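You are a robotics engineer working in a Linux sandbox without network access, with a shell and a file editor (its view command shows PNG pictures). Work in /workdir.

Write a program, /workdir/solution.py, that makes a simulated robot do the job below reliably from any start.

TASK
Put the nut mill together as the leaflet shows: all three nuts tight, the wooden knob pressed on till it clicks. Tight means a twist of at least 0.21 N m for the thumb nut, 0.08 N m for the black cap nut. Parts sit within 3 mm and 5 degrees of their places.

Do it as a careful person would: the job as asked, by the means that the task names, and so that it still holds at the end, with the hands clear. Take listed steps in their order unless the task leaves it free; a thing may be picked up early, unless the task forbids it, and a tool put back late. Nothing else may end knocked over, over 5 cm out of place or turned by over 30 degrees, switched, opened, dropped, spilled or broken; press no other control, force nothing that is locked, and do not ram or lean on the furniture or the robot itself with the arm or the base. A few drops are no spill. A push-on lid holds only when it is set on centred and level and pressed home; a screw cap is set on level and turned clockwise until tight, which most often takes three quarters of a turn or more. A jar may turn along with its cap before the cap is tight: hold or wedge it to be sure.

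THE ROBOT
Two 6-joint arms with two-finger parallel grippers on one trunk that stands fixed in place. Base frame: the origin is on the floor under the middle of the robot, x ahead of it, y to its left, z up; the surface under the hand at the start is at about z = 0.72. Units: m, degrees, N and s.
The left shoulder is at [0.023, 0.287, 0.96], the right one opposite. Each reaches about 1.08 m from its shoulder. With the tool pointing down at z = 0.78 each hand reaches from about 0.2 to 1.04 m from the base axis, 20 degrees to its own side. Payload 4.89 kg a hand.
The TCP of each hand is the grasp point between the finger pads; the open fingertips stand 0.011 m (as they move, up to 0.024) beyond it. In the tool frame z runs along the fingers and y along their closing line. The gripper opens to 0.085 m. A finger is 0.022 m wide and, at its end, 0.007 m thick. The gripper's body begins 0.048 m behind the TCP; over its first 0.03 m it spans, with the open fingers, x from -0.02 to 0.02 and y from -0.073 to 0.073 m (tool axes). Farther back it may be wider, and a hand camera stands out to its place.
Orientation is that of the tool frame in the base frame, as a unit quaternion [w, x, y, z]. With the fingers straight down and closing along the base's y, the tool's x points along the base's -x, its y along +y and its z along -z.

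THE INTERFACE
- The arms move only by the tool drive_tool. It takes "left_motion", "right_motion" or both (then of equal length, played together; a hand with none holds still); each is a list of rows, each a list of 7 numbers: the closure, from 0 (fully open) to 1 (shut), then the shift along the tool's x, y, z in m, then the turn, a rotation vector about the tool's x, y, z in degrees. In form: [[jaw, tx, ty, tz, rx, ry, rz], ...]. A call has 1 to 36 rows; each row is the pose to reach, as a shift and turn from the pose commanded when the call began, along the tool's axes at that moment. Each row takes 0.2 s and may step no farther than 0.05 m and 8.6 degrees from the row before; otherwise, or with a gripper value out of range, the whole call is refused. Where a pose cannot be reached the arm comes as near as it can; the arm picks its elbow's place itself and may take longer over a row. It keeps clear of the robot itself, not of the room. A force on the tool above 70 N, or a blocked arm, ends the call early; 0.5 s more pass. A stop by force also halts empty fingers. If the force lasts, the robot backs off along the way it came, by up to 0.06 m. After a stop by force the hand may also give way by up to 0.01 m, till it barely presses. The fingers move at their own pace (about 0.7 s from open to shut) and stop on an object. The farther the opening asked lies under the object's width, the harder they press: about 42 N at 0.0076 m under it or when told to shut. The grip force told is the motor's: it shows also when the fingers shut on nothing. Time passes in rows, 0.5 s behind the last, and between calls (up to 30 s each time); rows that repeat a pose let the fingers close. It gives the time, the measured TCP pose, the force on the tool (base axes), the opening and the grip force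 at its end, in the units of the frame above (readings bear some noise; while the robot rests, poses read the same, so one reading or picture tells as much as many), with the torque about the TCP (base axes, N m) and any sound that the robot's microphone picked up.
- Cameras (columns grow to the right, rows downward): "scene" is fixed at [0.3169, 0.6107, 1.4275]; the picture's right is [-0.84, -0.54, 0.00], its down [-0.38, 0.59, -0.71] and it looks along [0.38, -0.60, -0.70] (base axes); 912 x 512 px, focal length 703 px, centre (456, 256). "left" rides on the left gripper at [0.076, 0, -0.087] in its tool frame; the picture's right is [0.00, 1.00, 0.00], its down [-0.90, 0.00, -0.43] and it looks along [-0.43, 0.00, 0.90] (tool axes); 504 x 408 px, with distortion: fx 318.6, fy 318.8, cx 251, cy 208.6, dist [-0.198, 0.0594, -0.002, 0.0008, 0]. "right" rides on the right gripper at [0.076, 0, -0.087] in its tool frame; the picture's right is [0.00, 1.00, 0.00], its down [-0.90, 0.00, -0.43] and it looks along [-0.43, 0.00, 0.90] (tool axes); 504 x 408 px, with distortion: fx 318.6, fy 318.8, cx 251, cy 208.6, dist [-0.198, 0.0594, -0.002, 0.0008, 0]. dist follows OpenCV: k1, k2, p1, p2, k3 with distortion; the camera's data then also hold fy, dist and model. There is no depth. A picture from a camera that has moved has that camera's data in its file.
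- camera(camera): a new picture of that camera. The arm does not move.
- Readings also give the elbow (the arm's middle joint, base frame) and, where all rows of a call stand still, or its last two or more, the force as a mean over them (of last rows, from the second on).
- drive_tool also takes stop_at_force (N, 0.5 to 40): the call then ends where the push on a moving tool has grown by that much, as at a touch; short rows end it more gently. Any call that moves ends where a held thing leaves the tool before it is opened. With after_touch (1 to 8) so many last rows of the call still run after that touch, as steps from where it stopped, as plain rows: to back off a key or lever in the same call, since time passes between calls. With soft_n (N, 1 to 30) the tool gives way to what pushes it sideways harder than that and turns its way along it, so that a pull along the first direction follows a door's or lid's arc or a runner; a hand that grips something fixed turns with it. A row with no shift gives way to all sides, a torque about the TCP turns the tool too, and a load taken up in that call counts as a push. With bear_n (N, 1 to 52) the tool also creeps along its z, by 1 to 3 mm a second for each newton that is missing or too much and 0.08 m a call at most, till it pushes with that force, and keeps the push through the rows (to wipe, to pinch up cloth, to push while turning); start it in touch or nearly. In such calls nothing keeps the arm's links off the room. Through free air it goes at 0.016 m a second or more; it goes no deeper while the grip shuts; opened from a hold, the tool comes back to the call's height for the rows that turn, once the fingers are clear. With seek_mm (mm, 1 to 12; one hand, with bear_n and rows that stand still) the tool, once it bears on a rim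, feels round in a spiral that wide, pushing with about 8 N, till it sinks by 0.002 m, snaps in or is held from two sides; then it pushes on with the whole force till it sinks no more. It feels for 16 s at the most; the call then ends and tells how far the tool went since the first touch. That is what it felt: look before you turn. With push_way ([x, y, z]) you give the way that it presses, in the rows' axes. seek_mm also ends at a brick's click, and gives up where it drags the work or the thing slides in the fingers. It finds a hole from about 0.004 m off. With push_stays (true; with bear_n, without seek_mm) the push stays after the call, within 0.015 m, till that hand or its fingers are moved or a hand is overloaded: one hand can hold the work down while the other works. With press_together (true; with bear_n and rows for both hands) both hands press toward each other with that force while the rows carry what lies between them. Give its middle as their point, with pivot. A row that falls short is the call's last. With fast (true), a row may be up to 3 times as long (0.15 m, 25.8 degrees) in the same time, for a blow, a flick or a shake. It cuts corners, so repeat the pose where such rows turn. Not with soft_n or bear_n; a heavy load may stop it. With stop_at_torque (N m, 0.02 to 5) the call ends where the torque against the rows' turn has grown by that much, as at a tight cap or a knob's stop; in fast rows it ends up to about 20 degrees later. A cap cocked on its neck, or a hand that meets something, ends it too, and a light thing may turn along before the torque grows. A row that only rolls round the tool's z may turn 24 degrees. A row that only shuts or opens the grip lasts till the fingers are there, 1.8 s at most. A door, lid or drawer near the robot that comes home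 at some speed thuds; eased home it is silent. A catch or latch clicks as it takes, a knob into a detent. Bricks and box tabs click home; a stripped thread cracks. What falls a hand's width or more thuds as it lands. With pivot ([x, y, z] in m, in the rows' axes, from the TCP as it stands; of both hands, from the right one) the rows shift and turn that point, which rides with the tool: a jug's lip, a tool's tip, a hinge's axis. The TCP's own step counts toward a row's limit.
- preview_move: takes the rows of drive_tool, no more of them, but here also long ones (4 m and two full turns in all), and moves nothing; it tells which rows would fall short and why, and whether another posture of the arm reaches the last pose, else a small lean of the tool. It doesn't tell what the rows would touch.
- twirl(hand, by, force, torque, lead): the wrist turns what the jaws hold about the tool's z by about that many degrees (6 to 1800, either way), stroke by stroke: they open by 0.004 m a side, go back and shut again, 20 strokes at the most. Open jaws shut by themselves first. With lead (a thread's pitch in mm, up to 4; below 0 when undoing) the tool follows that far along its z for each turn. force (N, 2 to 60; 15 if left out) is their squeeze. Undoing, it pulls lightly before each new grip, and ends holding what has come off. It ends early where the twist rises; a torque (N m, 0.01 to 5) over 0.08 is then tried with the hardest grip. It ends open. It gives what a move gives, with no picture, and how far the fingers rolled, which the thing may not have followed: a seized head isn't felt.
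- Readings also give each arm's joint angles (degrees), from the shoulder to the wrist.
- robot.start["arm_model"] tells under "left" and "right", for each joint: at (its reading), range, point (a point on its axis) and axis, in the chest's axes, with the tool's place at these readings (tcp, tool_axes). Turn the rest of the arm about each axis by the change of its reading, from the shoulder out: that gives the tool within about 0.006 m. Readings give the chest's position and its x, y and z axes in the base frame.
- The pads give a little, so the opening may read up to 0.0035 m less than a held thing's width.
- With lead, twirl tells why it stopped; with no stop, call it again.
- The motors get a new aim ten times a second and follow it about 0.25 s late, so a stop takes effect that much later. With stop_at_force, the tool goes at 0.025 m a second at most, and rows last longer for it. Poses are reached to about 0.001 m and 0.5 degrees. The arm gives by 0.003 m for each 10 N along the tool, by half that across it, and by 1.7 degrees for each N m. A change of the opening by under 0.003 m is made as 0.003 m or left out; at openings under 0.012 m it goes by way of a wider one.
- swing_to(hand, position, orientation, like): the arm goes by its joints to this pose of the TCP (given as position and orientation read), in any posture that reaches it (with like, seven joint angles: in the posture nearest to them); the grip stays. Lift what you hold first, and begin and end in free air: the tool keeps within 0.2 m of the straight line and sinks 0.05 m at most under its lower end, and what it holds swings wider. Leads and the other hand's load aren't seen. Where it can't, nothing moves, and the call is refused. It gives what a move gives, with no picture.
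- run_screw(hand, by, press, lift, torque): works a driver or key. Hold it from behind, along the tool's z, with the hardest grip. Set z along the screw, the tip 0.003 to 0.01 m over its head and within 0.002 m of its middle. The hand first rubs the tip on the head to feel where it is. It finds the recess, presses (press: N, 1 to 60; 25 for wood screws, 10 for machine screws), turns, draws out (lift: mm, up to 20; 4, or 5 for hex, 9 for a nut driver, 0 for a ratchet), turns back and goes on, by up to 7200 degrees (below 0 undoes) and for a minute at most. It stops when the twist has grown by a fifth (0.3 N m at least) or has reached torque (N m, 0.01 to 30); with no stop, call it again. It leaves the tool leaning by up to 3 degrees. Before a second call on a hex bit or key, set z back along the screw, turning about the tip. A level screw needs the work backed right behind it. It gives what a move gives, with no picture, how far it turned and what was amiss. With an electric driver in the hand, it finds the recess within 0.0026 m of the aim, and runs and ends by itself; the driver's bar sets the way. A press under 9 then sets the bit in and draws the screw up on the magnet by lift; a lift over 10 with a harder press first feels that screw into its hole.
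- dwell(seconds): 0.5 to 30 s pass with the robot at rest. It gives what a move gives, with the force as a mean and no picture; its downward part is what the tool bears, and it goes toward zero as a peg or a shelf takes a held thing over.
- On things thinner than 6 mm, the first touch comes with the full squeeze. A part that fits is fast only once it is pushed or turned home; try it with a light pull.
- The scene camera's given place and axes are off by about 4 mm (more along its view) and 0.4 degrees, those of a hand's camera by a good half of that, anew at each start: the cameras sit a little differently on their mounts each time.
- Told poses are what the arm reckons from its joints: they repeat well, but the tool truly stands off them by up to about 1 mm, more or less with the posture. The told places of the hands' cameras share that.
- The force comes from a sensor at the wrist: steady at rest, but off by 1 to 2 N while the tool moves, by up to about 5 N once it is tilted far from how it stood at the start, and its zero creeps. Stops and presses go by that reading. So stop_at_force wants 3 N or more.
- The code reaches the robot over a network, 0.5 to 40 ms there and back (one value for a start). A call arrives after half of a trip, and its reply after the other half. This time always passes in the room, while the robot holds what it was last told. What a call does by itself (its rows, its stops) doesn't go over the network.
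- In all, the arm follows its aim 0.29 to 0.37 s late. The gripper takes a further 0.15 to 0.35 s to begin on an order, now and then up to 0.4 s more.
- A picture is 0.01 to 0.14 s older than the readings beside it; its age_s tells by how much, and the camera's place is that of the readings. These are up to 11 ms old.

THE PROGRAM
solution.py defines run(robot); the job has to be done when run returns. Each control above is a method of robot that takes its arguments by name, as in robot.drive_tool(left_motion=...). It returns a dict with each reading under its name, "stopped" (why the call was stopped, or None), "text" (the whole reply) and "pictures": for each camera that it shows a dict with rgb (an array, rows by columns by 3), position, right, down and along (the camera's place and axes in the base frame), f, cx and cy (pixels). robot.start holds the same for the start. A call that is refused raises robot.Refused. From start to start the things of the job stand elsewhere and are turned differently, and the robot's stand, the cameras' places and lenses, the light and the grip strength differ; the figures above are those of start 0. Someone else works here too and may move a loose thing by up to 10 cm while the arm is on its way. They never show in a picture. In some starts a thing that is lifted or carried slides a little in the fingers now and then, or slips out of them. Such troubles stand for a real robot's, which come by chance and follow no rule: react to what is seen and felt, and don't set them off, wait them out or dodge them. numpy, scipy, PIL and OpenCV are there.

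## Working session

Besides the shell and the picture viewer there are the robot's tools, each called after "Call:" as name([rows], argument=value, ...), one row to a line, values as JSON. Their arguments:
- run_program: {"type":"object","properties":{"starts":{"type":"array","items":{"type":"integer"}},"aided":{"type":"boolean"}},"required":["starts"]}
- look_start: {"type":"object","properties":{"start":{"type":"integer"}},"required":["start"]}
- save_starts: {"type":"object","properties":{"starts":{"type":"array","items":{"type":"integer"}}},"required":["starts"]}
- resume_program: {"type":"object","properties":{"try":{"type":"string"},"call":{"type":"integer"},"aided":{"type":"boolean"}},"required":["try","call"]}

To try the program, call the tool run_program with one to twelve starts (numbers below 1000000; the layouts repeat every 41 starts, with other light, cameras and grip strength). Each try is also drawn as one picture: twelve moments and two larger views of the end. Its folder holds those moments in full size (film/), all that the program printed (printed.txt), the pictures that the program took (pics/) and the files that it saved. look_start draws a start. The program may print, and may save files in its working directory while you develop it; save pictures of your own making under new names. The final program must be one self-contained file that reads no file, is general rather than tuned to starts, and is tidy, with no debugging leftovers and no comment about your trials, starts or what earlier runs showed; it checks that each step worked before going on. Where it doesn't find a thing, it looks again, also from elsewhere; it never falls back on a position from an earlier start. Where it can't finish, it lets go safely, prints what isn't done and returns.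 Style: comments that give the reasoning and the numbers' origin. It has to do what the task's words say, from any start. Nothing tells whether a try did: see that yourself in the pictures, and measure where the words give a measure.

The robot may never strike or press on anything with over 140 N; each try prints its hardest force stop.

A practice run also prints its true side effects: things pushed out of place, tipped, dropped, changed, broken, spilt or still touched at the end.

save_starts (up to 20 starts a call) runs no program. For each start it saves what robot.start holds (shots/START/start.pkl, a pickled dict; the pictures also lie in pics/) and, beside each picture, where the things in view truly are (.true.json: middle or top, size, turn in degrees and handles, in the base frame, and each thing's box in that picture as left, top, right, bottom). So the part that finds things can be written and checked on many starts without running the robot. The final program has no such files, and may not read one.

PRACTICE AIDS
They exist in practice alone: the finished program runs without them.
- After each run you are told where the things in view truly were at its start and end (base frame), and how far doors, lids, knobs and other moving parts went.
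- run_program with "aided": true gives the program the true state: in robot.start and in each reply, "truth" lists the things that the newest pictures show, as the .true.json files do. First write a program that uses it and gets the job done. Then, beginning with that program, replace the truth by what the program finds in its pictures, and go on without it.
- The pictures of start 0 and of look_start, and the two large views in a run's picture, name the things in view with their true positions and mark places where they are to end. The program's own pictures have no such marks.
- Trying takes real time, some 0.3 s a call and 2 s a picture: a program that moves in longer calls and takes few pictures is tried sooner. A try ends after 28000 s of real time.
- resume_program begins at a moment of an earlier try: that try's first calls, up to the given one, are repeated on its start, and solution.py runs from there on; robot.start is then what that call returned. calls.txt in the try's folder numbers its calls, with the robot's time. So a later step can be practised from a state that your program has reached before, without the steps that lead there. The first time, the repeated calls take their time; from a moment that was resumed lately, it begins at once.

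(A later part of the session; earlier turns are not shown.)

View /workdir/v/hubs2.png

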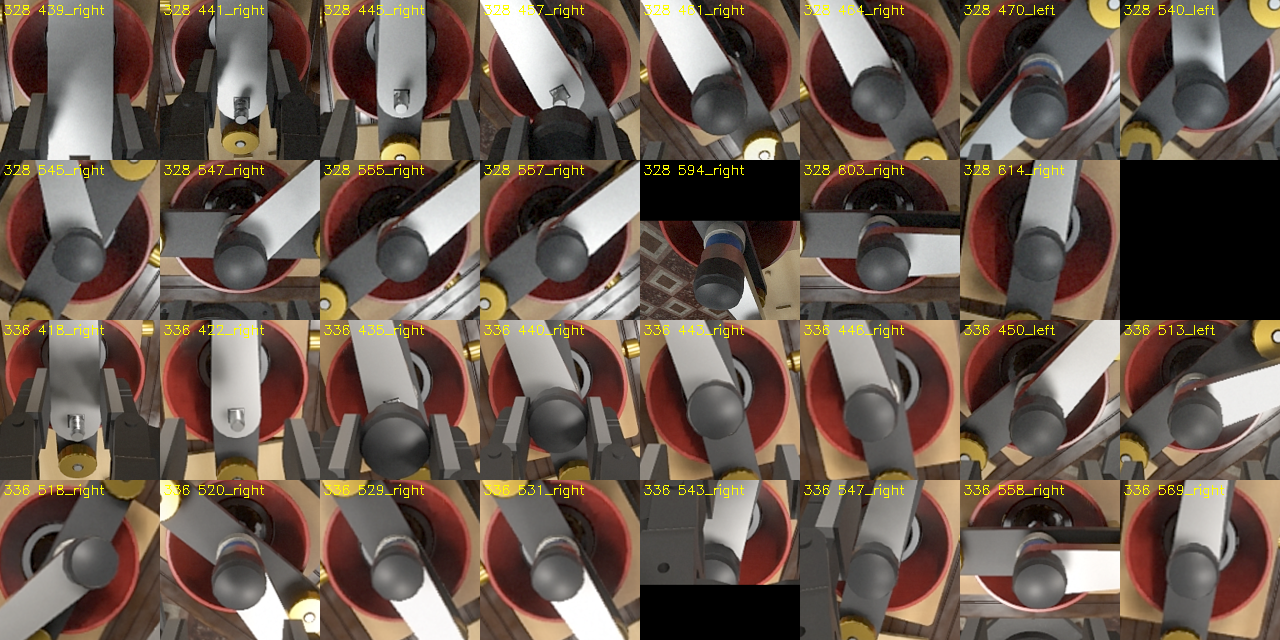

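```bash
cd /workdir; cat src/10_solids.py src/20_shapes.py
```

```text
import collections
import contextlib
import functools
import heapq
import itertools

import cv2
import numpy as np
from scipy.ndimage import map_coordinates
from scipy.spatial.distance import cdist
from scipy.spatial.transform import Rotation

MM = 0.001
X, Y, Z = np.eye(3)


# ---------------------------------------------------------------- rigid frames

def unit(v):
    v = np.asarray(v, float)
    return v / (np.linalg.norm(v, axis=-1, keepdims=True) + 1e-12)


def frame(position=(0, 0, 0), axes=None):
    """A pose as a 4 x 4 matrix."""
    pose = np.eye(4)
    pose[:3, 3] = position
    if axes is not None:
        pose[:3, :3] = axes
    return pose


def shift(x=0.0, y=0.0, z=0.0):
    return frame((x, y, z))


def turn(axis, degrees):
    return frame(axes=cv2.Rodrigues(unit(axis) * np.radians(degrees))[0])


def screw(vector):
    """The pose for six numbers: a shift (m) and a rotation vector (rad)."""
    return frame(vector[:3], cv2.Rodrigues(np.array(vector[3:], float))[0])


def unscrew(pose):
    return np.r_[pose[:3, 3], Rotation.from_matrix(pose[:3, :3]).as_rotvec()]


inverse = np.linalg.inv  # with the transpose instead, rounding errors would triple at each correction of a pose


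def apply(pose, points):
    return np.asarray(points) @ pose[:3, :3].T + pose[:3, 3]


def angle_between(a, b):
    return np.degrees(np.arccos(np.clip(unit(a) @ unit(b), -1, 1)))


def swing(a, b):
    """The shortest turn that brings direction a onto direction b."""
    axis = np.cross(a, b)
    if np.linalg.norm(axis) < 1e-9:
        axis = np.cross(a, X if abs(unit(a)[0]) < 0.9 else Y)
    return turn(axis, angle_between(a, b))


def about(point, rotation):
    """A rotation, carried out around a point."""
    return frame(point) @ rotation @ frame(-np.asarray(point))


def heading(pose):
    return np.degrees(np.arctan2(pose[1, 0], pose[0, 0]))


def wrap(degrees, period=360.0):
    return (degrees + period / 2) % period - period / 2


def apart(a, b):
    """Distance (m) and angle (degrees) between two poses."""
    step = unscrew(inverse(a) @ b)
    return np.linalg.norm(step[:3]), np.degrees(np.linalg.norm(step[3:]))


# ---------------------------------------------------------------- solids
# A solid is a flat outline that is either spun or extruded. It tells the signed distance of any
# point (for collisions and lines of sight) and lists points on its edges and faces (for pictures).

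def arc(x, y, radius, start=0, end=360, pieces=32):
    angles = np.radians(np.linspace(start, end, pieces + 1))
    points = np.c_[x + radius * np.cos(angles), y + radius * np.sin(angles)]
    return points[:-1] if abs(end - start) == 360 else points


def rectangle(x0, x1, y0, y1, radius=0):
    if not radius:
        return np.array([(x1, y1), (x0, y1), (x0, y0), (x1, y0)], float)
    middles = rectangle(x0 + radius, x1 - radius, y0 + radius, y1 - radius)
    return np.vstack([arc(x, y, radius, 90 * k, 90 * k + 90, 5) for k, (x, y) in enumerate(middles)])


class Outline:
    """A polygon with holes (given in mm, counter-clockwise) and its table of signed distances."""

    def __init__(self, outer, holes=()):
        self.loops = [np.array(outer, float) * MM] + [np.array(hole, float)[::-1] * MM for hole in holes]
        self.low, self.high = self.loops[0].min(0) - 12 * MM, self.loops[0].max(0) + 12 * MM
        self.cell = max(0.4 * MM, (self.high - self.low).max() / 200)

    def table(self):
        axes = [np.arange(low, high + self.cell, self.cell) for low, high in zip(self.low, self.high)]
        x, y = np.meshgrid(*axes, indexing="ij")
        nearest, inside = np.full(x.shape, np.inf), np.zeros(x.shape, bool)
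        for loop in self.loops:
            for (ax, ay), (bx, by) in zip(loop, np.roll(loop, -1, 0)):
                dx, dy = bx - ax, by - ay
                along = np.clip(((x - ax) * dx + (y - ay) * dy) / (dx * dx + dy * dy + 1e-18), 0, 1)
                if ax or bx:  # a side on x = 0 is the axis of a spun solid, not a face
                    nearest = np.minimum(nearest, np.hypot(x - ax - along * dx, y - ay - along * dy))
                inside ^= ((ay > y) != (by > y)) & (x < ax + (y - ay) * dx / (dy or 1e-12))
        return np.where(inside, -nearest, nearest)

    def distance(self, x, y):
        cx, cy = np.clip(x, self.low[0], self.high[0]), np.clip(y, self.low[1], self.high[1])
        inner = map_coordinates(self.table, [(cx - self.low[0]) / self.cell, (cy - self.low[1]) / self.cell],
                                order=1, mode="nearest")
        beyond = np.hypot(x - cx, y - cy)
        return np.where(beyond > 0, np.hypot(inner, beyond), inner)

    def sides(self):
        """Each side as: start, end, its outward normal and that of the side before."""
        for loop in self.loops:
            ends = np.roll(loop, -1, 0)
            normals = unit(ends - loop)[:, ::-1] * (1, -1)
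            yield from zip(loop, ends, normals, np.roll(normals, 1, 0))


def spaced(a, b, step):
    count = max(1, round(np.linalg.norm(np.subtract(b, a)) / step + 0.123))
    return a + np.outer((np.arange(count) + 0.5) / count, np.subtract(b, a))


def thinned(points, cell):
    """One point out of each cube of this size."""
    return points[np.unique(np.round(points / cell), axis=0, return_index=True)[1]]


def edge_rows(points, tangent, normal_a, normal_b, convex=True):
    """Edge points as rows: place, direction, the normals of the two faces that meet there, convexity."""
    columns = [np.broadcast_to(c, points.shape) for c in (points, tangent, normal_a, normal_b)]
    return np.hstack(columns + [np.full((len(points), 1), float(convex))])


class Spun:
    """A profile of (radius, height) corners, spun about the z axis of the pose `at`."""

    def __init__(self, profile, at=np.eye(4), colour=None):
        self.outline, self.at, self.colour = Outline(profile), at, colour

    def distance(self, points):
        return self.outline.distance(np.maximum(np.hypot(points[:, 0], points[:, 1]), self.outline.cell), points[:, 2])

    @staticmethod
    def spin(pair, angles):
        return np.c_[pair[0] * np.cos(angles), pair[0] * np.sin(angles), np.full(len(angles), pair[1])]

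    @staticmethod
    def round_about(radius, step, least):
        count = max(least, round(2 * np.pi * radius / step))
        return (np.arange(count) + 0.5) * 2 * np.pi / count

    def edges(self, step):
        # Lines along the profile, 5 degrees apart: those at the limb become the outline in a picture.
        lines, half = np.radians(np.arange(0, 360, 5)), np.radians(2.5)
        for a, b, normal, before in self.outline.sides():
            if a[0] > 0:
                angles = self.round_about(a[0], step, 12)
                yield edge_rows(self.spin(a, angles), self.spin((1, 0), angles + np.pi / 2), self.spin(normal, angles),
                                self.spin(before, angles), before[0] * normal[1] - before[1] * normal[0] > 0)
            if normal[0] > 0.1:
                for point in spaced(a, b, step):
                    yield edge_rows(self.spin(point, lines), self.spin(unit(b - a), lines),
                                    self.spin(normal, lines + half), self.spin(normal, lines - half))

    def faces(self, step):
        for a, b, normal, _ in self.outline.sides():
            if a[0] or b[0]:
                for point in spaced(a, b, step):
                    angles = self.round_about(point[0], step, 4)
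                    yield np.c_[self.spin(point, angles), self.spin(normal, angles)]


class Slab:
    """An outline in the x-y plane of the pose `at`, extruded from bottom to top (mm)."""

    def __init__(self, outer, bottom, top, holes=(), at=np.eye(4), colour=None):
        self.outline, self.bottom, self.top = Outline(outer, holes), bottom * MM, top * MM
        self.at, self.colour = at, colour

    def distance(self, points):
        across = self.outline.distance(points[:, 0], points[:, 1])
        along = np.maximum(self.bottom - points[:, 2], points[:, 2] - self.top)
        return np.where((across > 0) & (along > 0), np.hypot(across, along), np.maximum(across, along))

    def rim(self, step):
        """Points round the outline, with their normals; of very short sides only some give one."""
        walked = 0.0
        for a, b, normal, _ in self.outline.sides():
            walked += np.linalg.norm(b - a)
            if walked > 0.6 * step:
                walked = 0.0
                yield spaced(np.r_[a, 0], np.r_[b, 0], step), np.r_[normal, 0]

    def edges(self, step):
        for points, normal in self.rim(step):
            for height, face in ((self.bottom, -Z), (self.top, Z)):
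                yield edge_rows(points + height * Z, np.cross(Z, normal), normal, face)
        for a, _, normal, before in self.outline.sides():
            yield edge_rows(spaced(np.r_[a, self.bottom], np.r_[a, self.top], step), Z, np.r_[normal, 0],
                            np.r_[before, 0], before[0] * normal[1] - before[1] * normal[0] > 0)

    def faces(self, step):
        for points, normal in self.rim(step):
            for height in spaced(self.bottom * Z, self.top * Z, step):
                yield np.c_[points + height, np.tile(normal, (len(points), 1))]
        low, high = self.outline.loops[0].min(0), self.outline.loops[0].max(0)
        x, y = (grid.ravel() for grid in np.meshgrid(*spaced(low, high, step * 1.4).T))
        flat = np.c_[x, y, 0 * x][self.outline.distance(x, y) < -0.5 * MM]
        for height, face in ((self.bottom, -Z), (self.top, Z)):
            yield np.c_[flat + height * Z, np.tile(face, (len(flat), 1))]


def box(x0, x1, y0, y1, z0, z1, **more):
    return Slab(rectangle(x0, x1, y0, y1), z0, z1, **more)


def rod(radius, bottom, top, **more):
    return Spun([(0, bottom), (radius, bottom), (radius, top), (0, top)], **more)


def tube(inner, outer, bottom, top, **more):
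    return Spun([(inner, bottom), (outer, bottom), (outer, top), (inner, top)], **more)


class Shape:
    """A rigid union of solids. `folds` is its symmetry about z: 0 for round, else how often it repeats."""

    def __init__(self, name, solids, step=2.0, folds=1, colour=None):
        self.name, self.solids, self.step, self.folds, self.colour = name, solids, step * MM, folds, colour
        self.into = [inverse(solid.at) for solid in solids]
        self.colours = {solid.colour or colour for solid in solids}
        self.contours = {}

    def distance(self, points):
        return np.min([s.distance(apply(into, points)) for s, into in zip(self.solids, self.into)], axis=0)

    def gather(self, kind, step):
        """The edge or face rows of all solids in the shape's frame, and the solid that each belongs to."""
        blocks = []
        for solid in self.solids:
            rows = np.vstack(list(getattr(solid, kind)(step)))
            for k in range(0, rows.shape[1] - 2, 3):
                rows[:, k:k + 3] = rows[:, k:k + 3] @ solid.at[:3, :3].T
            rows[:, :3] += solid.at[:3, 3]
            blocks.append(rows)
        return np.vstack(blocks), np.repeat(np.arange(len(blocks)), [len(rows) for rows in blocks])

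    def edges(self):
        rows, _ = self.gather("edges", self.step)
        return rows[self.distance(rows[:, :3] + unit(rows[:, 6:9] + rows[:, 9:12]) * 0.8 * MM) > 0.1 * MM]

    def faces(self):
        """Points on the surface with their normals, and the name of the colour at each."""
        rows, owner = self.gather("faces", 1.5 * self.step)
        bare = self.distance(rows[:, :3] + rows[:, 3:] * 0.8 * MM) > 0.1 * MM
        return rows[bare], np.array([s.colour or self.colour or "" for s in self.solids])[owner[bare]]

    def skin(self):
        """Points all over the surface, corners included, for collision tests."""
        return np.vstack([self.faces[0][:, :3], self.edges[self.sharp(self.edges), :3]])

    def sparse_skin(self):
        return thinned(self.skin, 2.5 * self.step)

    def bounds(self):
        return self.skin.min(0), self.skin.max(0)

    def middle(self):
        return np.mean(self.bounds, axis=0)

    def radius(self):
        return np.linalg.norm(self.skin - self.middle, axis=1).max()

    @staticmethod
    def sharp(rows):
        return np.sum(rows[:, 6:9] * rows[:, 9:12], 1) < np.cos(np.radians(28))

    def hides(self, points, eye):
        """Which of these points the shape hides from the eye (both in its frame); marches along the rays."""
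        rays, hidden = unit(eye - points), np.zeros(len(points), bool)
        nearest = np.sum((self.middle - points) * rays, 1)
        half = np.sqrt(np.maximum(self.radius ** 2 + nearest ** 2 - np.sum((self.middle - points) ** 2, 1), 0))
        gone = np.maximum(nearest - half, 1.0 * MM)
        end = np.minimum(nearest + half, np.linalg.norm(eye - points, axis=1))
        for count in range(30):
            live = np.flatnonzero(~hidden & (gone < end))
            if not len(live):
                break
            free = self.distance(points[live] + rays[live] * gone[live, None])
            hidden[live] = free < -0.05 * MM
            gone[live] += np.maximum(free, (1.2 + 0.1 * count) * MM)
        return hidden

    def contour(self, eye, coarseness=1):
        """The edge points that show from the eye: place, direction (clockwise round the outline), and how
        sure they are to show as an edge. Eyes that lie close together share one answer."""
        x, y, z = eye - self.middle
        steps = np.array([2, 3, 0.08]) * coarseness
        slant, toward = np.degrees((np.arctan2(np.hypot(x, y), z), np.arctan2(y, x)))
        key = tuple(np.round((slant, toward * bool(self.folds), np.log(np.linalg.norm((x, y, z)))) / steps) * steps)
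        if key not in self.contours:
            columns = self.trace(self.middle + apply(turn(Z, key[1]) @ turn(Y, key[0]), np.exp(key[2]) * Z))
            self.contours[key] = [column.astype(np.float32) for column in columns]
        points, tangents, weights = self.contours[key]
        spin = np.eye(3) if self.folds else turn(Z, toward)[:3, :3]
        return points @ spin.T, tangents @ spin.T, weights

    def trace(self, eye):
        rows = self.edges
        to_eye = eye - rows[:, :3]
        front_a, front_b = np.sum(to_eye * rows[:, 6:9], 1) > 0, np.sum(to_eye * rows[:, 9:12], 1) > 0
        limb = (front_a != front_b) & (rows[:, 12] > 0)
        shown = limb | (front_a & front_b & self.sharp(rows))
        rows, limb = rows[shown], limb[shown]
        outward = unit(rows[:, 6:9] + rows[:, 9:12])
        clear = ~self.hides(rows[:, :3] + outward * 0.5 * MM, eye)
        way = np.where(np.sum(np.cross(eye - rows[:, :3], rows[:, 3:6]) * outward, 1, keepdims=True) > 0, 1, -1)
        return rows[clear, :3], (way * rows[:, 3:6])[clear], np.where(limb, 1.0, 0.6)[clear]

    def surface(self, eye):
        """The face points that show from the eye, and their colours' names."""
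        rows, colours = self.faces
        shown = np.flatnonzero(np.sum(unit(eye - rows[:, :3]) * rows[:, 3:], 1) > 0.4)
        shown = shown[::1 + len(shown) // 300]
        shown = shown[~self.hides(rows[shown, :3] + rows[shown, 3:] * 0.5 * MM, eye)]
        return rows[shown, :3], colours[shown]


# ---------------------------------------------------------------- the things
# All sizes are in mm, measured by fitting these solids to close pictures from many sides.
# A part's origin is the middle of its underside as it sits in the finished mill.

def mill_shape():
    key = np.degrees(np.arcsin(4.5 / 26.2))
    bore = np.vstack([arc(0, 0, 26.2, key - 90, 90 - key, 20), [(4.5, 36), (-4.5, 36)],
                      arc(0, 0, 26.2, 90 + key, 270 - key, 20), [(-4.5, -36), (4.5, -36)]])
    walls = [(73.8, 59.8), (-73.8, 59.8), (-73.8, -59.8), (-46.2, -59.8), (-46.2, 55), (46.2, 55), (46.2, -59.8),
             (73.8, -59.8)]
    post = [(0, 92), (6.4, 92), (6.4, 146), (3.9, 146), (3.9, 168.7), (0, 168.7)]
    return Shape("mill body", [
        Slab(rectangle(-94, 94, -74, 74, 3), 0, 10, colour="black"),
        Slab(walls, 10, 55),
        Slab(rectangle(-73.8, 73.8, -59.8, 59.8), 55, 78, [rectangle(-47, 47, -48, 48)]),
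        Slab(rectangle(-76.1, 76.1, -62.1, 62.1, 3), 78, 92, [bore]),
        Spun(post, shift(63 * MM), "steel"), Spun(post, shift(-63 * MM), "steel"),
        box(-47, 47, -8.7, 8.7, 56.5, 61.5, colour="steel"),
        tube(6.2, 8.7, 61.5, 76, colour="steel")], 4, colour="wood")


MILL = mill_shape()
LEFT_BOARD = Shape("hopper board", [
    box(-150, 150, -105, 105, 0, 8), tube(4.3, 9, 8, 23, at=shift(-16 * MM, -66.3 * MM))], 5, colour="wood")
RIGHT_BOARD = Shape("parts board", [
    box(-150, 150, -105, 105, 0, 8),
    *[box(x - 3.8, x + 3.8, y0, y1, 8, 16) for x, y0, y1 in ((12, -13, 23), (85, -13, 23), (10, 52, 98), (80, 52, 98))],
    *[rod(4.1, 8, 16.5, at=shift(x * MM, y * MM)) for x, y in ((-110, 2.7), (110, -66.3))]], 5, colour="wood")
DRAWER = Shape("drawer", [
    Slab(rectangle(-45, 45, -55.3, 54), 0, 40.6, [rectangle(-41, 41, -54.8, 50)]),
    box(-44, 44, -54.3, 53, 0.01, 4), box(-51.8, 51.8, -62.2, -54.3, 0, 45.5),
    Spun([(0, 61.8), (5.5, 61.8), (5.5, 67), (10.8, 71), (10.8, 84.5), (9.3, 86), (0, 86)],
         shift(z=24.5 * MM) @ turn(X, 90), "brass")], 3, colour="brown")
BARREL = Shape("ring's barrel", [Spun([(20.2, 0), (24.5, 0), (24.5, 12), (29, 12), (29, 22.3), (27.5, 24), (22.2, 24)])])
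LUGS = Shape("ring's lugs", [box(-4, 4, 24, 35, 4.2, 12), box(-4, 4, -35, -24, 4.2, 12)], 1, 2, "steel")
RING = Shape("grinding ring", BARREL.solids + LUGS.solids, 2, 2, "steel")
HOPPER = Shape("hopper", [
    Spun([(30, 0), (33.4, 0), (33.4, 11.5), (34.6, 15.5), (49.4, 37.5), (50.6, 41.5), (50.6, 51), (50.1, 51.9),
          (49.05, 52.2), (48, 51.9), (47.5, 51), (47.5, 42), (46.3, 38), (31.2, 16), (30, 12)])], 3, 0, "red")
SHAFT = Shape("grinding shaft", [
    Spun([(0, 0), (1.5, 0), (3.2, 1), (4, 3), (4, 18), (15.8, 18), (15.8, 21.5), (7.7, 40), (5.8, 40), (5.8, 116),
          (4.6, 116), (4.6, 127), (3.75, 127), (3.75, 137.3), (3, 139.2), (1.2, 140), (0, 140)])], 2, 0, "steel")
BRIDGE = Shape("bridge", [
    Slab(rectangle(-77, 77, -16, 16, 9), 0, 8, [arc(0, 0, 9.85), arc(63, 0, 4.5), arc(-63, 0, 4.5)])], 2.5, 2, "black")
NUT = Shape("thumb nut", [
    Spun([(4.1, 0), (8.7, 0), (8.7, 4.6), (14.1, 4.6), (14.65, 5.1), (14.65, 14.25), (14, 14.9), (4.1, 14.9)])],
    1.5, 0, "brass")
BUSH = Shape("bush", [
    Spun([(6.2, 0), (9.7, 0), (9.7, 7.3), (14.05, 7.3), (14.05, 17.2), (6.2, 17.2)])], 1.5, 0, "white")
COLLAR = Shape("collar", [tube(6.5, 11.65, 0, 11.8)], 1.5, 0, "blue")
CRANK = Shape("crank", [
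    Slab(np.vstack([arc(0, 0, 14, 87.3, 272.7, 20), arc(85, 0, 10, -87.3, 87.3, 16)]), 0, 12,
         [rectangle(-4.5, 4.5, -4.5, 4.5)]),
    rod(3.9, 12, 27, at=shift(85 * MM))], 2, 1, "steel")
CAP = Shape("cap nut", [
    Spun([(0, 12), (4, 12), (4, 0), (14.5, 0), (14.5, 12.1), (12.9, 12.1), (12.9, 17.6), (7.7, 20.3), (0, 20.9)])],
    1.5, 0, "black")
KNOB = Shape("knob", [
    Spun([(0, 15), (4.1, 15), (4.1, 0), (11.85, 0), (12.4, 16.4), (14, 21.9), (13.9, 30.3), (11.7, 32.7), (6, 35.2),
          (0, 36)])], 1.5, 0, "brown")

TABLE_Z = 0.72
BOARD_TOP = 8 * MM
FULL_GAP = 0.0854


def fingertip(gap):
    """How far the fingertips stand beyond the TCP: the fingers swing on links 57.5 mm long."""
    return 0.011 + np.sqrt(0.0575 ** 2 - (0.037 - (FULL_GAP - gap) / 2) ** 2) - 0.044


@functools.cache
def finger_shape(gap_mm):
    """One finger with its linkage (on the +y side), for this opening."""
    half, tip = gap_mm / 2, fingertip(gap_mm * MM) / MM
    knuckle = np.interp(gap_mm, (0, 30, 85), (64, 69, 72)), np.interp(gap_mm, (0, 30, 85), (-62, -72, -92))
    sideways = frame(axes=np.array([Y, Z, X]).T)
    return Shape("finger", [
        Slab([(half + 7.5, tip), (half, tip), (half, tip - 38), (half + 15, tip - 38), (half + 13.5, tip - 4),
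              (half + 7.5, tip - 2)], -11, 11, at=sideways),
        Slab([(half + 15, tip - 33), (half + 0.1, tip - 38), (min(half, 15) + 0.1, -48), (0.1, -48), (0.1, -104),
              (38, -104), (knuckle[0] - 6, knuckle[1] - 9), knuckle, (half + 34, tip - 46)], -19, 19, at=sideways)], 3)
```

```bash
cd /workdir; cat src/40_arms.py src/50_room.py src/60_grips.py
```

```text
# ---------------------------------------------------------------- the arms

DOWN = turn(Y, 180)  # fingers straight down, closing along the base's y

# Link lengths as they follow from the joint axes in robot.start["arm_model"]; the left arm mirrors the right.
SHOULDER = np.array([0.06, -0.42, 0.96])
UPPER_ARM, FOREARM, WRIST_ASIDE, WRIST_AHEAD, WRIST_TO_TCP = 0.425, 0.392, 0.134, 0.1, 0.242


def posture(side, poses):
    """For each tool pose: the degrees that the tightest joint has left (below 0: out of reach), and
    points along the forearm and the wrist."""
    mirror = np.array([1, -1 if side == "left" else 1, 1])
    poses = np.reshape(poses, (-1, 4, 4))
    tool_x, tool_z = poses[:, :3, 0] * mirror, poses[:, :3, 2] * mirror
    wrist = poses[:, :3, 3] * mirror - WRIST_TO_TCP * tool_z - SHOULDER
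    pan = np.arctan2(wrist[:, 1], wrist[:, 0]) - np.arcsin(WRIST_ASIDE / np.maximum(np.hypot(*wrist.T[:2]), 0.2))
    out = np.c_[np.cos(pan), np.sin(pan), 0 * pan]
    aside = np.cross(Z, out)
    ahead = unit(np.cross(tool_z, aside))
    knuckle = wrist - WRIST_AHEAD * ahead
    end = knuckle - WRIST_ASIDE * aside
    cosine = (np.sum(end ** 2, 1) - UPPER_ARM ** 2 - FOREARM ** 2) / (2 * UPPER_ARM * FOREARM)
    bend = np.arccos(np.clip(cosine, -1, 1))
    lift = np.arctan2(np.sum(end * out, 1), end[:, 2]) - np.arctan2(FOREARM * np.sin(bend), UPPER_ARM + FOREARM * np.cos(bend))
    pitch = np.degrees(lift + bend - np.arctan2(np.sum(ahead * out, 1), ahead[:, 2])) + 90
    yaw = np.degrees(np.arccos(np.clip(np.sum(tool_z * aside, 1), -1, 1)))
    roll = np.degrees(np.arctan2(np.sum(np.cross(-ahead, tool_x) * tool_z, 1), -np.sum(ahead * tool_x, 1)))
    # The arm is kept from its singular postures: a straight elbow, and a wrist that lines up with it.
    room = np.min([np.degrees(bend) - 8, 150 - np.degrees(bend), 65 - abs(yaw - 90), 168 - abs(roll),
                   125 - abs(wrap(pitch - 100))], axis=0)
    elbow = UPPER_ARM * (np.sin(lift)[:, None] * out + np.cos(lift)[:, None] * Z)
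    links = [wrist, knuckle, (knuckle + end) / 2, end] + [end + share * (elbow - end) for share in (0.15, 0.3, 0.45, 0.6)]
    links = np.stack(links, 1) + SHOULDER
    # The other arm's shoulder sweeps 0.2 m round its axis, and a link is 0.06 m thick; 5 mm count as a degree.
    to_other = np.hypot(links[..., 0] - SHOULDER[0], links[..., 1] + SHOULDER[1]).min(1)
    return np.minimum(room, (to_other - 0.29) / (5 * MM)), links * mirror


def glide(a, b, step, long_way=False):
    """Poses from a to b in steps that one row may take: lean and roll change evenly, the TCP goes straight."""
    leans = [swing(-Z, pose[:3, 2]) for pose in (a, b)]
    start, end = (heading(inverse(lean) @ pose @ DOWN) for lean, pose in zip(leans, (a, b)))
    roll = wrap(end - start)
    roll -= 360 * np.sign(roll) * long_way
    leans = np.array([unscrew(lean) for lean in leans])
    turned = abs(roll) + 1.1 * np.degrees(np.linalg.norm(leans[1] - leans[0]))
    count = max(1, int(np.ceil(max(np.linalg.norm(b[:3, 3] - a[:3, 3]) / step, turned / 7.5))))
    return [frame(a[:3, 3] + share * (b[:3, 3] - a[:3, 3])) @ screw(leans[0] + share * (leans[1] - leans[0]))
            @ turn(Z, start + share * roll) @ DOWN for share in np.arange(1, count + 1) / count]


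class Trouble(Exception):
    """A step did not work out."""


class NoView(Trouble):
    """No hand gets to where it could see a place."""


class Arm:
    """One arm with its gripper and camera. `load` is the thing that it holds, at its pose in the tool's frame."""

    def __init__(self, robot, side):
        self.robot, self.side = robot, side
        self.readings = robot.start
        self.aim = self.pose       # the pose last commanded: rows count from it
        self.opening = FULL_GAP    # the opening last asked for
        self.mount, self.gain = NOMINAL_MOUNT.copy(), np.ones(3)  # the camera's place and colour balance
        self.load = self.grip = self.taken = None  # what it holds, how, and the tool's pose when it took that
        self.sounds = ""

    def read(self, name):
        return np.array(self.readings[f"{self.side}_{name}"], float)

    @property
    def pose(self):
        return frame(self.read("position"), Rotation.from_quat(np.roll(self.read("orientation"), -1)).as_matrix())

    @property
    def gap(self):
        return float(self.read("finger_gap"))

    @property
    def force(self):
        return self.read("contact_force")

    def reaches(self, poses):
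        return posture(self.side, poses)[0].min() > 0

    def take_reply(self, reply, felt, plain):
        """Keeps the readings, and mends the estimate of the commanded pose.

        A move that has stopped or felt its own way leaves the command where the tool is. What error is left from
        that shows after plain moves through free air; in touch the reading would only add the arm's give."""
        self.readings = reply
        self.sounds += str(reply.get("heard", ""))
        free = plain and (self.load or self.opening > self.gap - MM)
        if felt or (free and apart(self.aim, self.pose)[0] > 3 * MM):  # more than the arm ever lags
            self.aim = self.pose
        elif free:
            self.aim = self.aim @ screw(unscrew(inverse(self.aim) @ self.pose) / 2)

    def drive(self, poses, **options):
        """Runs through poses, one a row. Gives the reason if the move was stopped."""
        poses, stopped = list(poses), None
        while poses and not stopped:
            rows = []
            # A rotation vector is unambiguous only up to half a turn.
            while poses and len(rows) < 36 and (not rows or apart(self.aim, poses[0])[1] < 170):
                last = poses.pop(0)
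                step = unscrew(inverse(self.aim) @ last)
                rows.append(np.round([1 - self.opening / FULL_GAP, *step[:3], *np.degrees(step[3:])], 6).tolist())
            try:
                reply = self.robot.drive_tool(**{f"{self.side}_motion": rows}, **options)
            except self.robot.Refused as reason:
                raise Trouble(f"a move was refused: {reason}") from reason
            self.aim = last
            stopped = reply["stopped"] or next((key for key in reply if "out of reach" in key), None)
            self.take_reply(reply, stopped or "bear_n" in options, not options and any(rows[-1][1:]))
        return stopped

    def move(self, pose, step=0.04, **options):
        return self.drive(glide(self.aim, pose, step), **options)

    def set_jaws(self, opening):
        self.opening = float(np.clip(opening, 0, FULL_GAP))
        self.drive([self.aim])

    def press(self, way, force, rows, **options):
        """Pushes along a direction of the base frame with this force."""
        self.drive([self.aim] * rows, bear_n=force, push_way=(way @ self.aim[:3, :3]).round(4).tolist(), **options)

    def twist(self, point):
        """The torque on the tool about the vertical through a point."""
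        return (self.read("moment") + np.cross(self.pose[:3, 3] - point, self.force))[2]

    def look(self):
        return View(self.robot.camera(camera=self.side)["pictures"][self.side], self.pose, self.mount, self.gain, self.gap)


# ---------------------------------------------------------------- keeping clear of things

@functools.cache
def hand_balls(gap_mm):
    """The gripper with its camera as balls (x, y, z, radius) in the tool's frame; the pads are bare points."""
    finger = finger_shape(gap_mm)
    rims = finger.edges[finger.sharp(finger.edges), :3]
    from_tip = fingertip(gap_mm * MM) - finger.skin[:, 2], fingertip(gap_mm * MM) - rims[:, 2]
    pads = np.vstack([rims[from_tip[1] < 30 * MM], thinned(finger.skin[from_tip[0] < 30 * MM], 7 * MM)])
    links = thinned(finger.skin[from_tip[0] >= 30 * MM], 12 * MM)
    side = np.vstack([np.c_[pads, np.zeros(len(pads))], np.c_[links, np.full(len(links), 3 * MM)]])
    body = [(0, 0, z, 45) for z in range(-130, -300, -25)] + [(81, 0, -99, 31), (53, 0, -112, 24), (-43, 0, -102, 28)]
    return np.vstack([side, side * (1, -1, 1, 1), np.array(body) * MM])


def placed(poses, balls):
    """Balls at one pose, or at each of many."""
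    centres = balls[:, :3] @ np.swapaxes(poses[..., :3, :3], -1, -2) + poses[..., None, :3, 3]
    return np.concatenate([centres, np.broadcast_to(balls[:, 3:], centres.shape[:-1] + (1,))], -1)


def skin_balls(thing):
    return np.c_[apply(thing.pose, thing.shape.sparse_skin), np.zeros(len(thing.shape.sparse_skin))]


def arm_balls(side, poses, gap, load=None, stride=1):
    """What the hand holds, the hand, the wrist and the forearm as balls in the base frame."""
    own = hand_balls(round(gap / MM))[::stride]
    links = posture(side, poses)[1].reshape(np.shape(poses)[:-2] + (-1, 3))
    return np.concatenate([placed(poses, np.vstack([skin_balls(load), own]) if load else own),
                           np.concatenate([links, np.full(links.shape[:-1] + (1,), 0.062)], -1)], -2)


def clearance(balls, things, enough=0.02, table=TABLE_Z):
    """The least distance of each set of balls from the table and the things; more than `enough` isn't told apart."""
    flat = balls.reshape(-1, 4)
    gaps = np.minimum(enough, flat[:, 2] - flat[:, 3] - table)
    for thing in things:
        low, high = thing.shape.bounds
        corners = apply(thing.pose, list(itertools.product(*zip(low, high))))
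        near = np.flatnonzero(flat[:, 2] - flat[:, 3] < corners[:, 2].max() + enough)
        for k in (0, 1):
            reach = flat[near, 3] + enough
            near = near[(flat[near, k] + reach > corners[:, k].min()) & (flat[near, k] - reach < corners[:, k].max())]
        if len(near):
            gaps[near] = np.minimum(gaps[near], thing.distance(flat[near, :3]) - flat[near, 3])
    return gaps.reshape(balls.shape[:-1]).min(-1)


def gap_between(balls, others):
    """Roughly how far two arms' balls stay apart; the many small ones are thinned out."""
    ours, theirs = (np.concatenate([b[..., :-18:12, :], b[..., -18:, :]], -2).reshape(-1, 4) for b in (balls, others))
    return np.min(cdist(ours[:, :3], theirs[:, :3]) - ours[:, 3:] - theirs[:, 3])


TRAVEL_HEIGHT = TABLE_Z + 0.075  # over any loose part, even one that someone has moved


def route(side, start, goal, gap, load, things, other, leeway=0.0):
    """The rows of the lowest way (up, across, down) that is in reach and clear of everything, or None.

    other: the balls of the other arm. leeway: by how much the margins may be cut."""
    home = SHOULDER * (1, -1 if side == "left" else 1, 1)
    ends = np.array([start, goal])
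    tight = clearance(arm_balls(side, ends, gap, load), things, 4.5 * MM)
    if tight[1] < -leeway:
        return None

    def raised(pose, height, inward):
        pull = unit((home - pose[:3, 3]) * (1, 1, 0)) * inward
        return shift(pull[0], pull[1], max(0, height - pose[2, 3])) @ pose

    def clear(rows):
        # 15 mm cover the corners that the lagging arm cuts; near its ends the way may be as tight as they are.
        poses = np.array(rows + [a @ screw(unscrew(inverse(a) @ b) / 2) for a, b in zip([start] + rows, rows)])
        away = np.array([np.linalg.norm(poses[:, :2, 3] - end[:2, 3], axis=1) + MM * turned_from(poses, end) for end in ends])
        room = np.minimum(15 * MM, np.min(tight[:, None] - 1.5 * MM + 0.5 * away, axis=0)) - leeway
        balls = arm_balls(side, poses, gap, load)
        return (np.all(clearance(balls, things) >= room) and gap_between(balls, other) > 10 * MM
                and np.all(balls[away.min(0) > 0.04, :, 2] > TRAVEL_HEIGHT))

    step = 0.02 if load else 0.04  # a part is carried at half the speed of the empty hand
    for inward, height in itertools.product((0, 0.04, 0.1), np.arange(min(start[2, 3], goal[2, 3]), 1.12, 0.025)):
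        corners = [raised(start, height, inward), raised(goal, height, inward)]
        for long_way in (False, True):
            up, across, down = glide(start, corners[0], step), glide(*corners, step, long_way), glide(corners[1], goal, step)
            if posture(side, up + across + down)[0].min() > 0:
                if clear(up + across + down):
                    # A corner is held for one more row, so that the arm catches up before it turns off.
                    return up + up[-1:] * (len(up) > 1) + across + across[-1:] * (len(down) > 1) + down
                break
    return None


def turned_from(poses, pose):
    """The angles (degrees) between many orientations and one."""
    return np.degrees(np.arccos(np.clip((np.einsum("...ij,ij->...", poses[..., :3, :3], pose[:3, :3]) - 1) / 2, -1, 1)))


def between(a, b, step):
    """Poses from a to b, at most `step` apart."""
    change = unscrew(inverse(a) @ b)
    count = max(1, int(np.ceil(max(np.linalg.norm(change[:3]) / step, np.degrees(np.linalg.norm(change[3:])) / 5))))
    return [a @ screw(change * share) for share in np.arange(1, count + 1) / count]


def leaning(tools):
    """How far (degrees) tool poses lean from pointing straight down."""
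    return np.degrees(np.arccos(np.clip(-tools[..., 2, 2], -1, 1)))


def camera_axes(azimuth, slant, roll):
    """The axes of a camera that stands off the vertical by `slant`, toward `azimuth`, and looks back at the origin."""
    return turn(Z, azimuth) @ turn(Y, slant) @ turn(Z, roll - azimuth) @ frame(axes=np.array([Y, X, -Z]).T)


VIEW_AXES = np.array([camera_axes(azimuth, slant, roll) for slant in (0, 14, 27, 40)
                      for azimuth in range(0, 360, 30 if slant else 360) for roll in range(0, 360, 20)])


def viewpoints(arm, target, distance):
    """All tool poses in reach from which the camera looks at the target, with the camera's pose for each."""
    cameras = VIEW_AXES.copy()
    cameras[:, :3, 3] = target - distance * cameras[:, :3, 2]
    tools = cameras @ inverse(arm.mount)
    usable = (posture(arm.side, tools)[0] > 8) & (leaning(tools) < 55)
    return tools[usable], cameras[usable]


# ---------------------------------------------------------------- choosing a grip

# Two opposite faces that the pads can press on. `at` has its y along the closing line; `patch` is the
# rectangle (x0, x1, z0, z1) that they may touch and `aims` the spots (x, z) in it to aim for, in mm.
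Pinch = collections.namedtuple("Pinch", "at width patch aims cost")


def across(width, bottom, top, spin=0):
    """A pinch across a round part, where the pads touch it along a line."""
    return Pinch(turn(Z, spin), width, (0, 0, bottom, top), [(0, (bottom + top) / 2)], 0)


def end_to_end(height, radius):
    return Pinch(shift(z=height / 2 * MM) @ turn(X, 90), height, (-radius, radius, -radius, radius), [(0, 0), (0, radius / 2)], 1.5)


LOOSE = 5  # a grip of this cost carries a part, but doesn't hold it against a push

PINCHES = {
    DRAWER: [Pinch(shift(y=-58.2 * MM), 8, (-50, 50, 10, 45), [(x, 38) for x in (-28, 0, 28)], 0)]
    + [Pinch(turn(Z, spin) @ shift(y=43 * MM), 4, (-50, 50, 10, 40), [(x, 33) for x in (-36, 0, 36)], 1) for spin in (90, -90)],
    # The ring is best held where the fingers don't hide its lugs.
    RING: [across(58, 12, 22.3, spin)._replace(cost=np.cos(np.radians(spin)) ** 2) for spin in range(0, 180, 18)],
    HOPPER: [Pinch(shift(y=48.5 * MM), 4.4, (-10, 10, 42, 52), [(0, 47)], 0), across(66.8, 0, 11.5)._replace(cost=LOOSE)],
    SHAFT: [Pinch(np.eye(4), 12, (0, 0, 42, 116), [(0, z) for z in range(60, 111, 10)], 0)],
    BRIDGE: [Pinch(np.eye(4), 32, (-68, 68, 0, 8), [(x, 4) for x in (-36, -18, 0, 18, 36)], 0)],
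    NUT: [across(29.6, 4.2, 15), end_to_end(15, 7)],
    BUSH: [across(27.4, 7.4, 17.4), end_to_end(17.4, 7)],
    COLLAR: [across(24, 0, 12), end_to_end(12, 9)],
    CRANK: [Pinch(np.eye(4), 28 - max(0, x - 11) * 8 / 85, (0, 85, 0, 12), [(x, 6)], 0) for x in (12, 20, 28, 36, 48, 60)]
    + [Pinch(shift(85 * MM) @ turn(Z, spin), 7.8, (0, 0, 12, 27), [(0, 21)], 1) for spin in range(0, 180, 30)],
    CAP: [across(29.5, 0, 13), end_to_end(21, 7)],
    KNOB: [across(28.2, 21, 31), end_to_end(36.1, 7)],
}
# Where the long parts are best held; from 35 mm off they twist out of line in the grip. The shaft balances
# there. The crank is held halfway between its balance and its hub, which has to bear a push.
BALANCE = {SHAFT: (0, 0, 50), CRANK: (20, 0, 6)}

# The tool's pose in the part's frame, the gap when it holds, and the opening to come and go with.
Grip = collections.namedtuple("Grip", "cost pose width opening")


@functools.cache
def grips(shape):
    """All ways to hold a shape, the firmest first."""
    def room(poses, gap_mm):
        return np.concatenate([clearance(placed(some, hand_balls(gap_mm)), [Thing(shape, np.eye(4))], 3 * MM, -np.inf)
                               for some in np.array_split(poses, 1 + len(poses) // 200)])

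    found = []
    balance = np.array(BALANCE[shape]) * MM if shape in BALANCE else shape.middle
    for pinch in PINCHES[shape]:
        x0, x1, z0, z1 = pinch.patch
        patch = np.array([(x, 0, z) for x in np.arange(x0, x1 + 0.1) for z in np.arange(z0, z1 + 0.1)]) * MM
        width, tip = pinch.width * MM, fingertip(pinch.width * MM)
        if shape.folds == 0 and x0 == x1:
            ways = [(lean, 0) for lean in range(-165, 181, 15)]
        else:
            ways = itertools.product(range(-60, 61, 15) if pinch.at[2, 2] else (0,), (0, 180))
        tools, costs = [], []
        spots = list(itertools.product((-6, 0, 6), (1, 3, 4.5, 6, 9, 12, 15)))
        if x0 == x1 and z1 - z0 < 14:  # leaning fingers reach a low part only with their corners
            spots += itertools.product((-8.5, 8.5), (2, 3))
        for (lean, flip), (x, z), (aside, deep) in itertools.product(ways, pinch.aims, spots):
            tool = (shift(x * MM, 0, z * MM) @ turn(Y, lean) @ turn(Z, flip) @ DOWN @ shift(-aside * MM, 0, deep * MM - tip))
            touch = apply(inverse(tool), patch)
            touch = touch[(abs(touch[:, 0]) < 10.5 * MM) & (touch[:, 2] < tip - 0.4 * MM)]
            spread = np.linalg.norm(np.ptp(touch, axis=0)) / MM if len(touch) else 0
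            if spread >= 5:
                centre = touch.mean(0)
                lever = np.linalg.norm(apply(pinch.at @ tool, centre) - balance)
                # Firm: a long contact, well up the pad and in its middle, near the point of balance.
                twisting = lever / 0.06 if shape not in BALANCE else lever / 0.03 if lever < 0.035 else LOOSE
                costs.append(pinch.cost + max(0, 11 - spread) / 4 + max(0, 8 - (tip - centre[2]) / MM) / 5
                             + (centre[0] / (10 * MM)) ** 2 + twisting + min(abs(lean), 90) / 120)
                tools.append(pinch.at @ tool)
        tools = np.array(tools)
        # Nothing else of the part may be in the fingers' way as they come and as they close.
        shut = room(tools, round(pinch.width + 1.5)) > 0
        for spare, cost in ((12, 0), (6, 0.7)):
            opening = max(14, round(pinch.width + spare))
            free = np.minimum(room(tools, opening), room(tools @ shift(z=-0.015), opening)) > 1.5 * MM
            found += [Grip(costs[k] + cost, tools[k], width, opening * MM) for k in np.flatnonzero(shut & free)]
    return sorted(found, key=lambda grip: grip.cost)


def alike(shape, pose):
    """All poses (of a round shape: every 15 degrees) in which the shape fills the same space."""
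    if shape.folds == 0 and abs(pose[2, 2]) < 0.999:  # start with its y level, as fingers close best
        pose = pose @ turn(Z, np.degrees(np.arctan2(pose[2, 1], pose[2, 0])))
    poses = [pose @ turn(Z, spin) for spin in np.arange(0, 360, 360 / (shape.folds or 24))]
    if shape is COLLAR:
        poses += [pose @ about(shape.middle, turn(Y, 180)) for pose in poses]
    return np.array(poses)


def strain(side, tools, gaps, things):
    """For each tool pose: how awkward it is (lean, joints near their ends, little room), or infinity."""
    shape, tools = tools.shape[:-2], tools.reshape(-1, 4, 4)
    room, lean = posture(side, tools)[0], leaning(tools)
    cost = np.where((room > 4) & (lean < 63), 0.5 * (lean / 45) ** 2 + np.maximum(0, 16 - room) / 16, np.inf)
    free = np.full(len(tools), 5 * MM)
    # A few of the hand's balls rule out most poses; only the rest are tried with all of them.
    for stride, gap in [(9, gaps[0])] + [(1, gap) for gap in gaps]:
        live = np.flatnonzero(np.isfinite(cost) & (free > TOUCHING))
        for some in np.array_split(live, 1 + len(live) // (200 * stride)) if len(live) else ():
            free[some] = np.minimum(free[some], clearance(arm_balls(side, tools[some], gap, stride=stride), things, 5 * MM))
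    return np.where(free > TOUCHING, cost + (5 * MM - free) / (6 * MM), np.inf).reshape(shape)


TOUCHING = 1.2 * MM  # the tool stands off its told pose by about 1 mm
STANDOFF = shift(z=-0.06)  # from so far back along the fingers the camera sees the part beyond them


class Station:
    """A place where a part is taken or left, and what is in the way there.

    ways: for each way in which the part may stand there, the poses that lead to it; the last is the place itself."""

    def __init__(self, ways, things):
        self.ways, self.things, self.known = ways, things, {}

    def strains(self, arm, choice):
        """For each grip and each way: the strain on this arm."""
        def gaps(grip):
            return grip.opening, grip.width

        new = sorted((grip for grip in choice if (arm, id(grip)) not in self.known), key=gaps)
        for both, group in itertools.groupby(new, gaps):
            group = list(group)
            tools = self.ways @ np.array([grip.pose for grip in group])[:, None, None]
            costs = strain(arm.side, tools, both, self.things).max(2)
            costs[posture(arm.side, tools[:, :, -1] @ STANDOFF)[0].reshape(costs.shape) < 2] = np.inf
            self.known.update({(arm, id(grip)): cost for grip, cost in zip(group, costs)})
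        return [self.known[arm, id(grip)] for grip in choice]


def station_at(shape, pose, things):
    return Station(alike(shape, pose)[:, None], things)


# `start` is the pose in which the part is taken, `way` the poses that lead to its goal.
Plan = collections.namedtuple("Plan", "cost arm grip start way")


def plans(bench, choice, source, goal):
    """Ways to bring a part from one station to another with one of these grips, about in the order of their cost.
    A grasp that has been tried costs a little more; after two or three tries, nearly any other is better."""
    queue, count = [], itertools.count()
    for first in range(0, len(choice), 40):
        for arm in bench.arms:
            batch = choice[first:first + 40]
            for station in sorted((source, goal), key=lambda station: -len(station.known)):
                batch = [grip for grip, cost in zip(batch, station.strains(arm, batch)) if np.isfinite(cost.min())]
            for grip, take, leave in zip(batch, source.strains(arm, batch), goal.strains(arm, batch)):
                for k in np.argsort(take)[:3]:
                    tool = source.ways[k, -1] @ grip.pose
                    roll = turned_from(goal.ways[:, -1] @ grip.pose, tool) + turned_from(arm.aim, tool)
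                    tries = sum(used is arm and np.all(np.less(apart(tool, pose), (0.02, 25))) for used, pose in bench.grasps)
                    total = grip.cost + take[k] + leave + roll / 900 + tries ** 2 / 2
                    if np.isfinite(total.min()):
                        plan = Plan(total.min(), arm, grip, source.ways[k, -1], goal.ways[np.argmin(total)])
                        heapq.heappush(queue, (plan.cost, next(count), plan))
        while queue and (first + 40 >= len(choice) or queue[0][0] < choice[first + 40].cost + 1.2):
            yield heapq.heappop(queue)[2]
```

```bash
cd /workdir; cmp solution.py v/solution_027.py && echo same
```

```text
same
```

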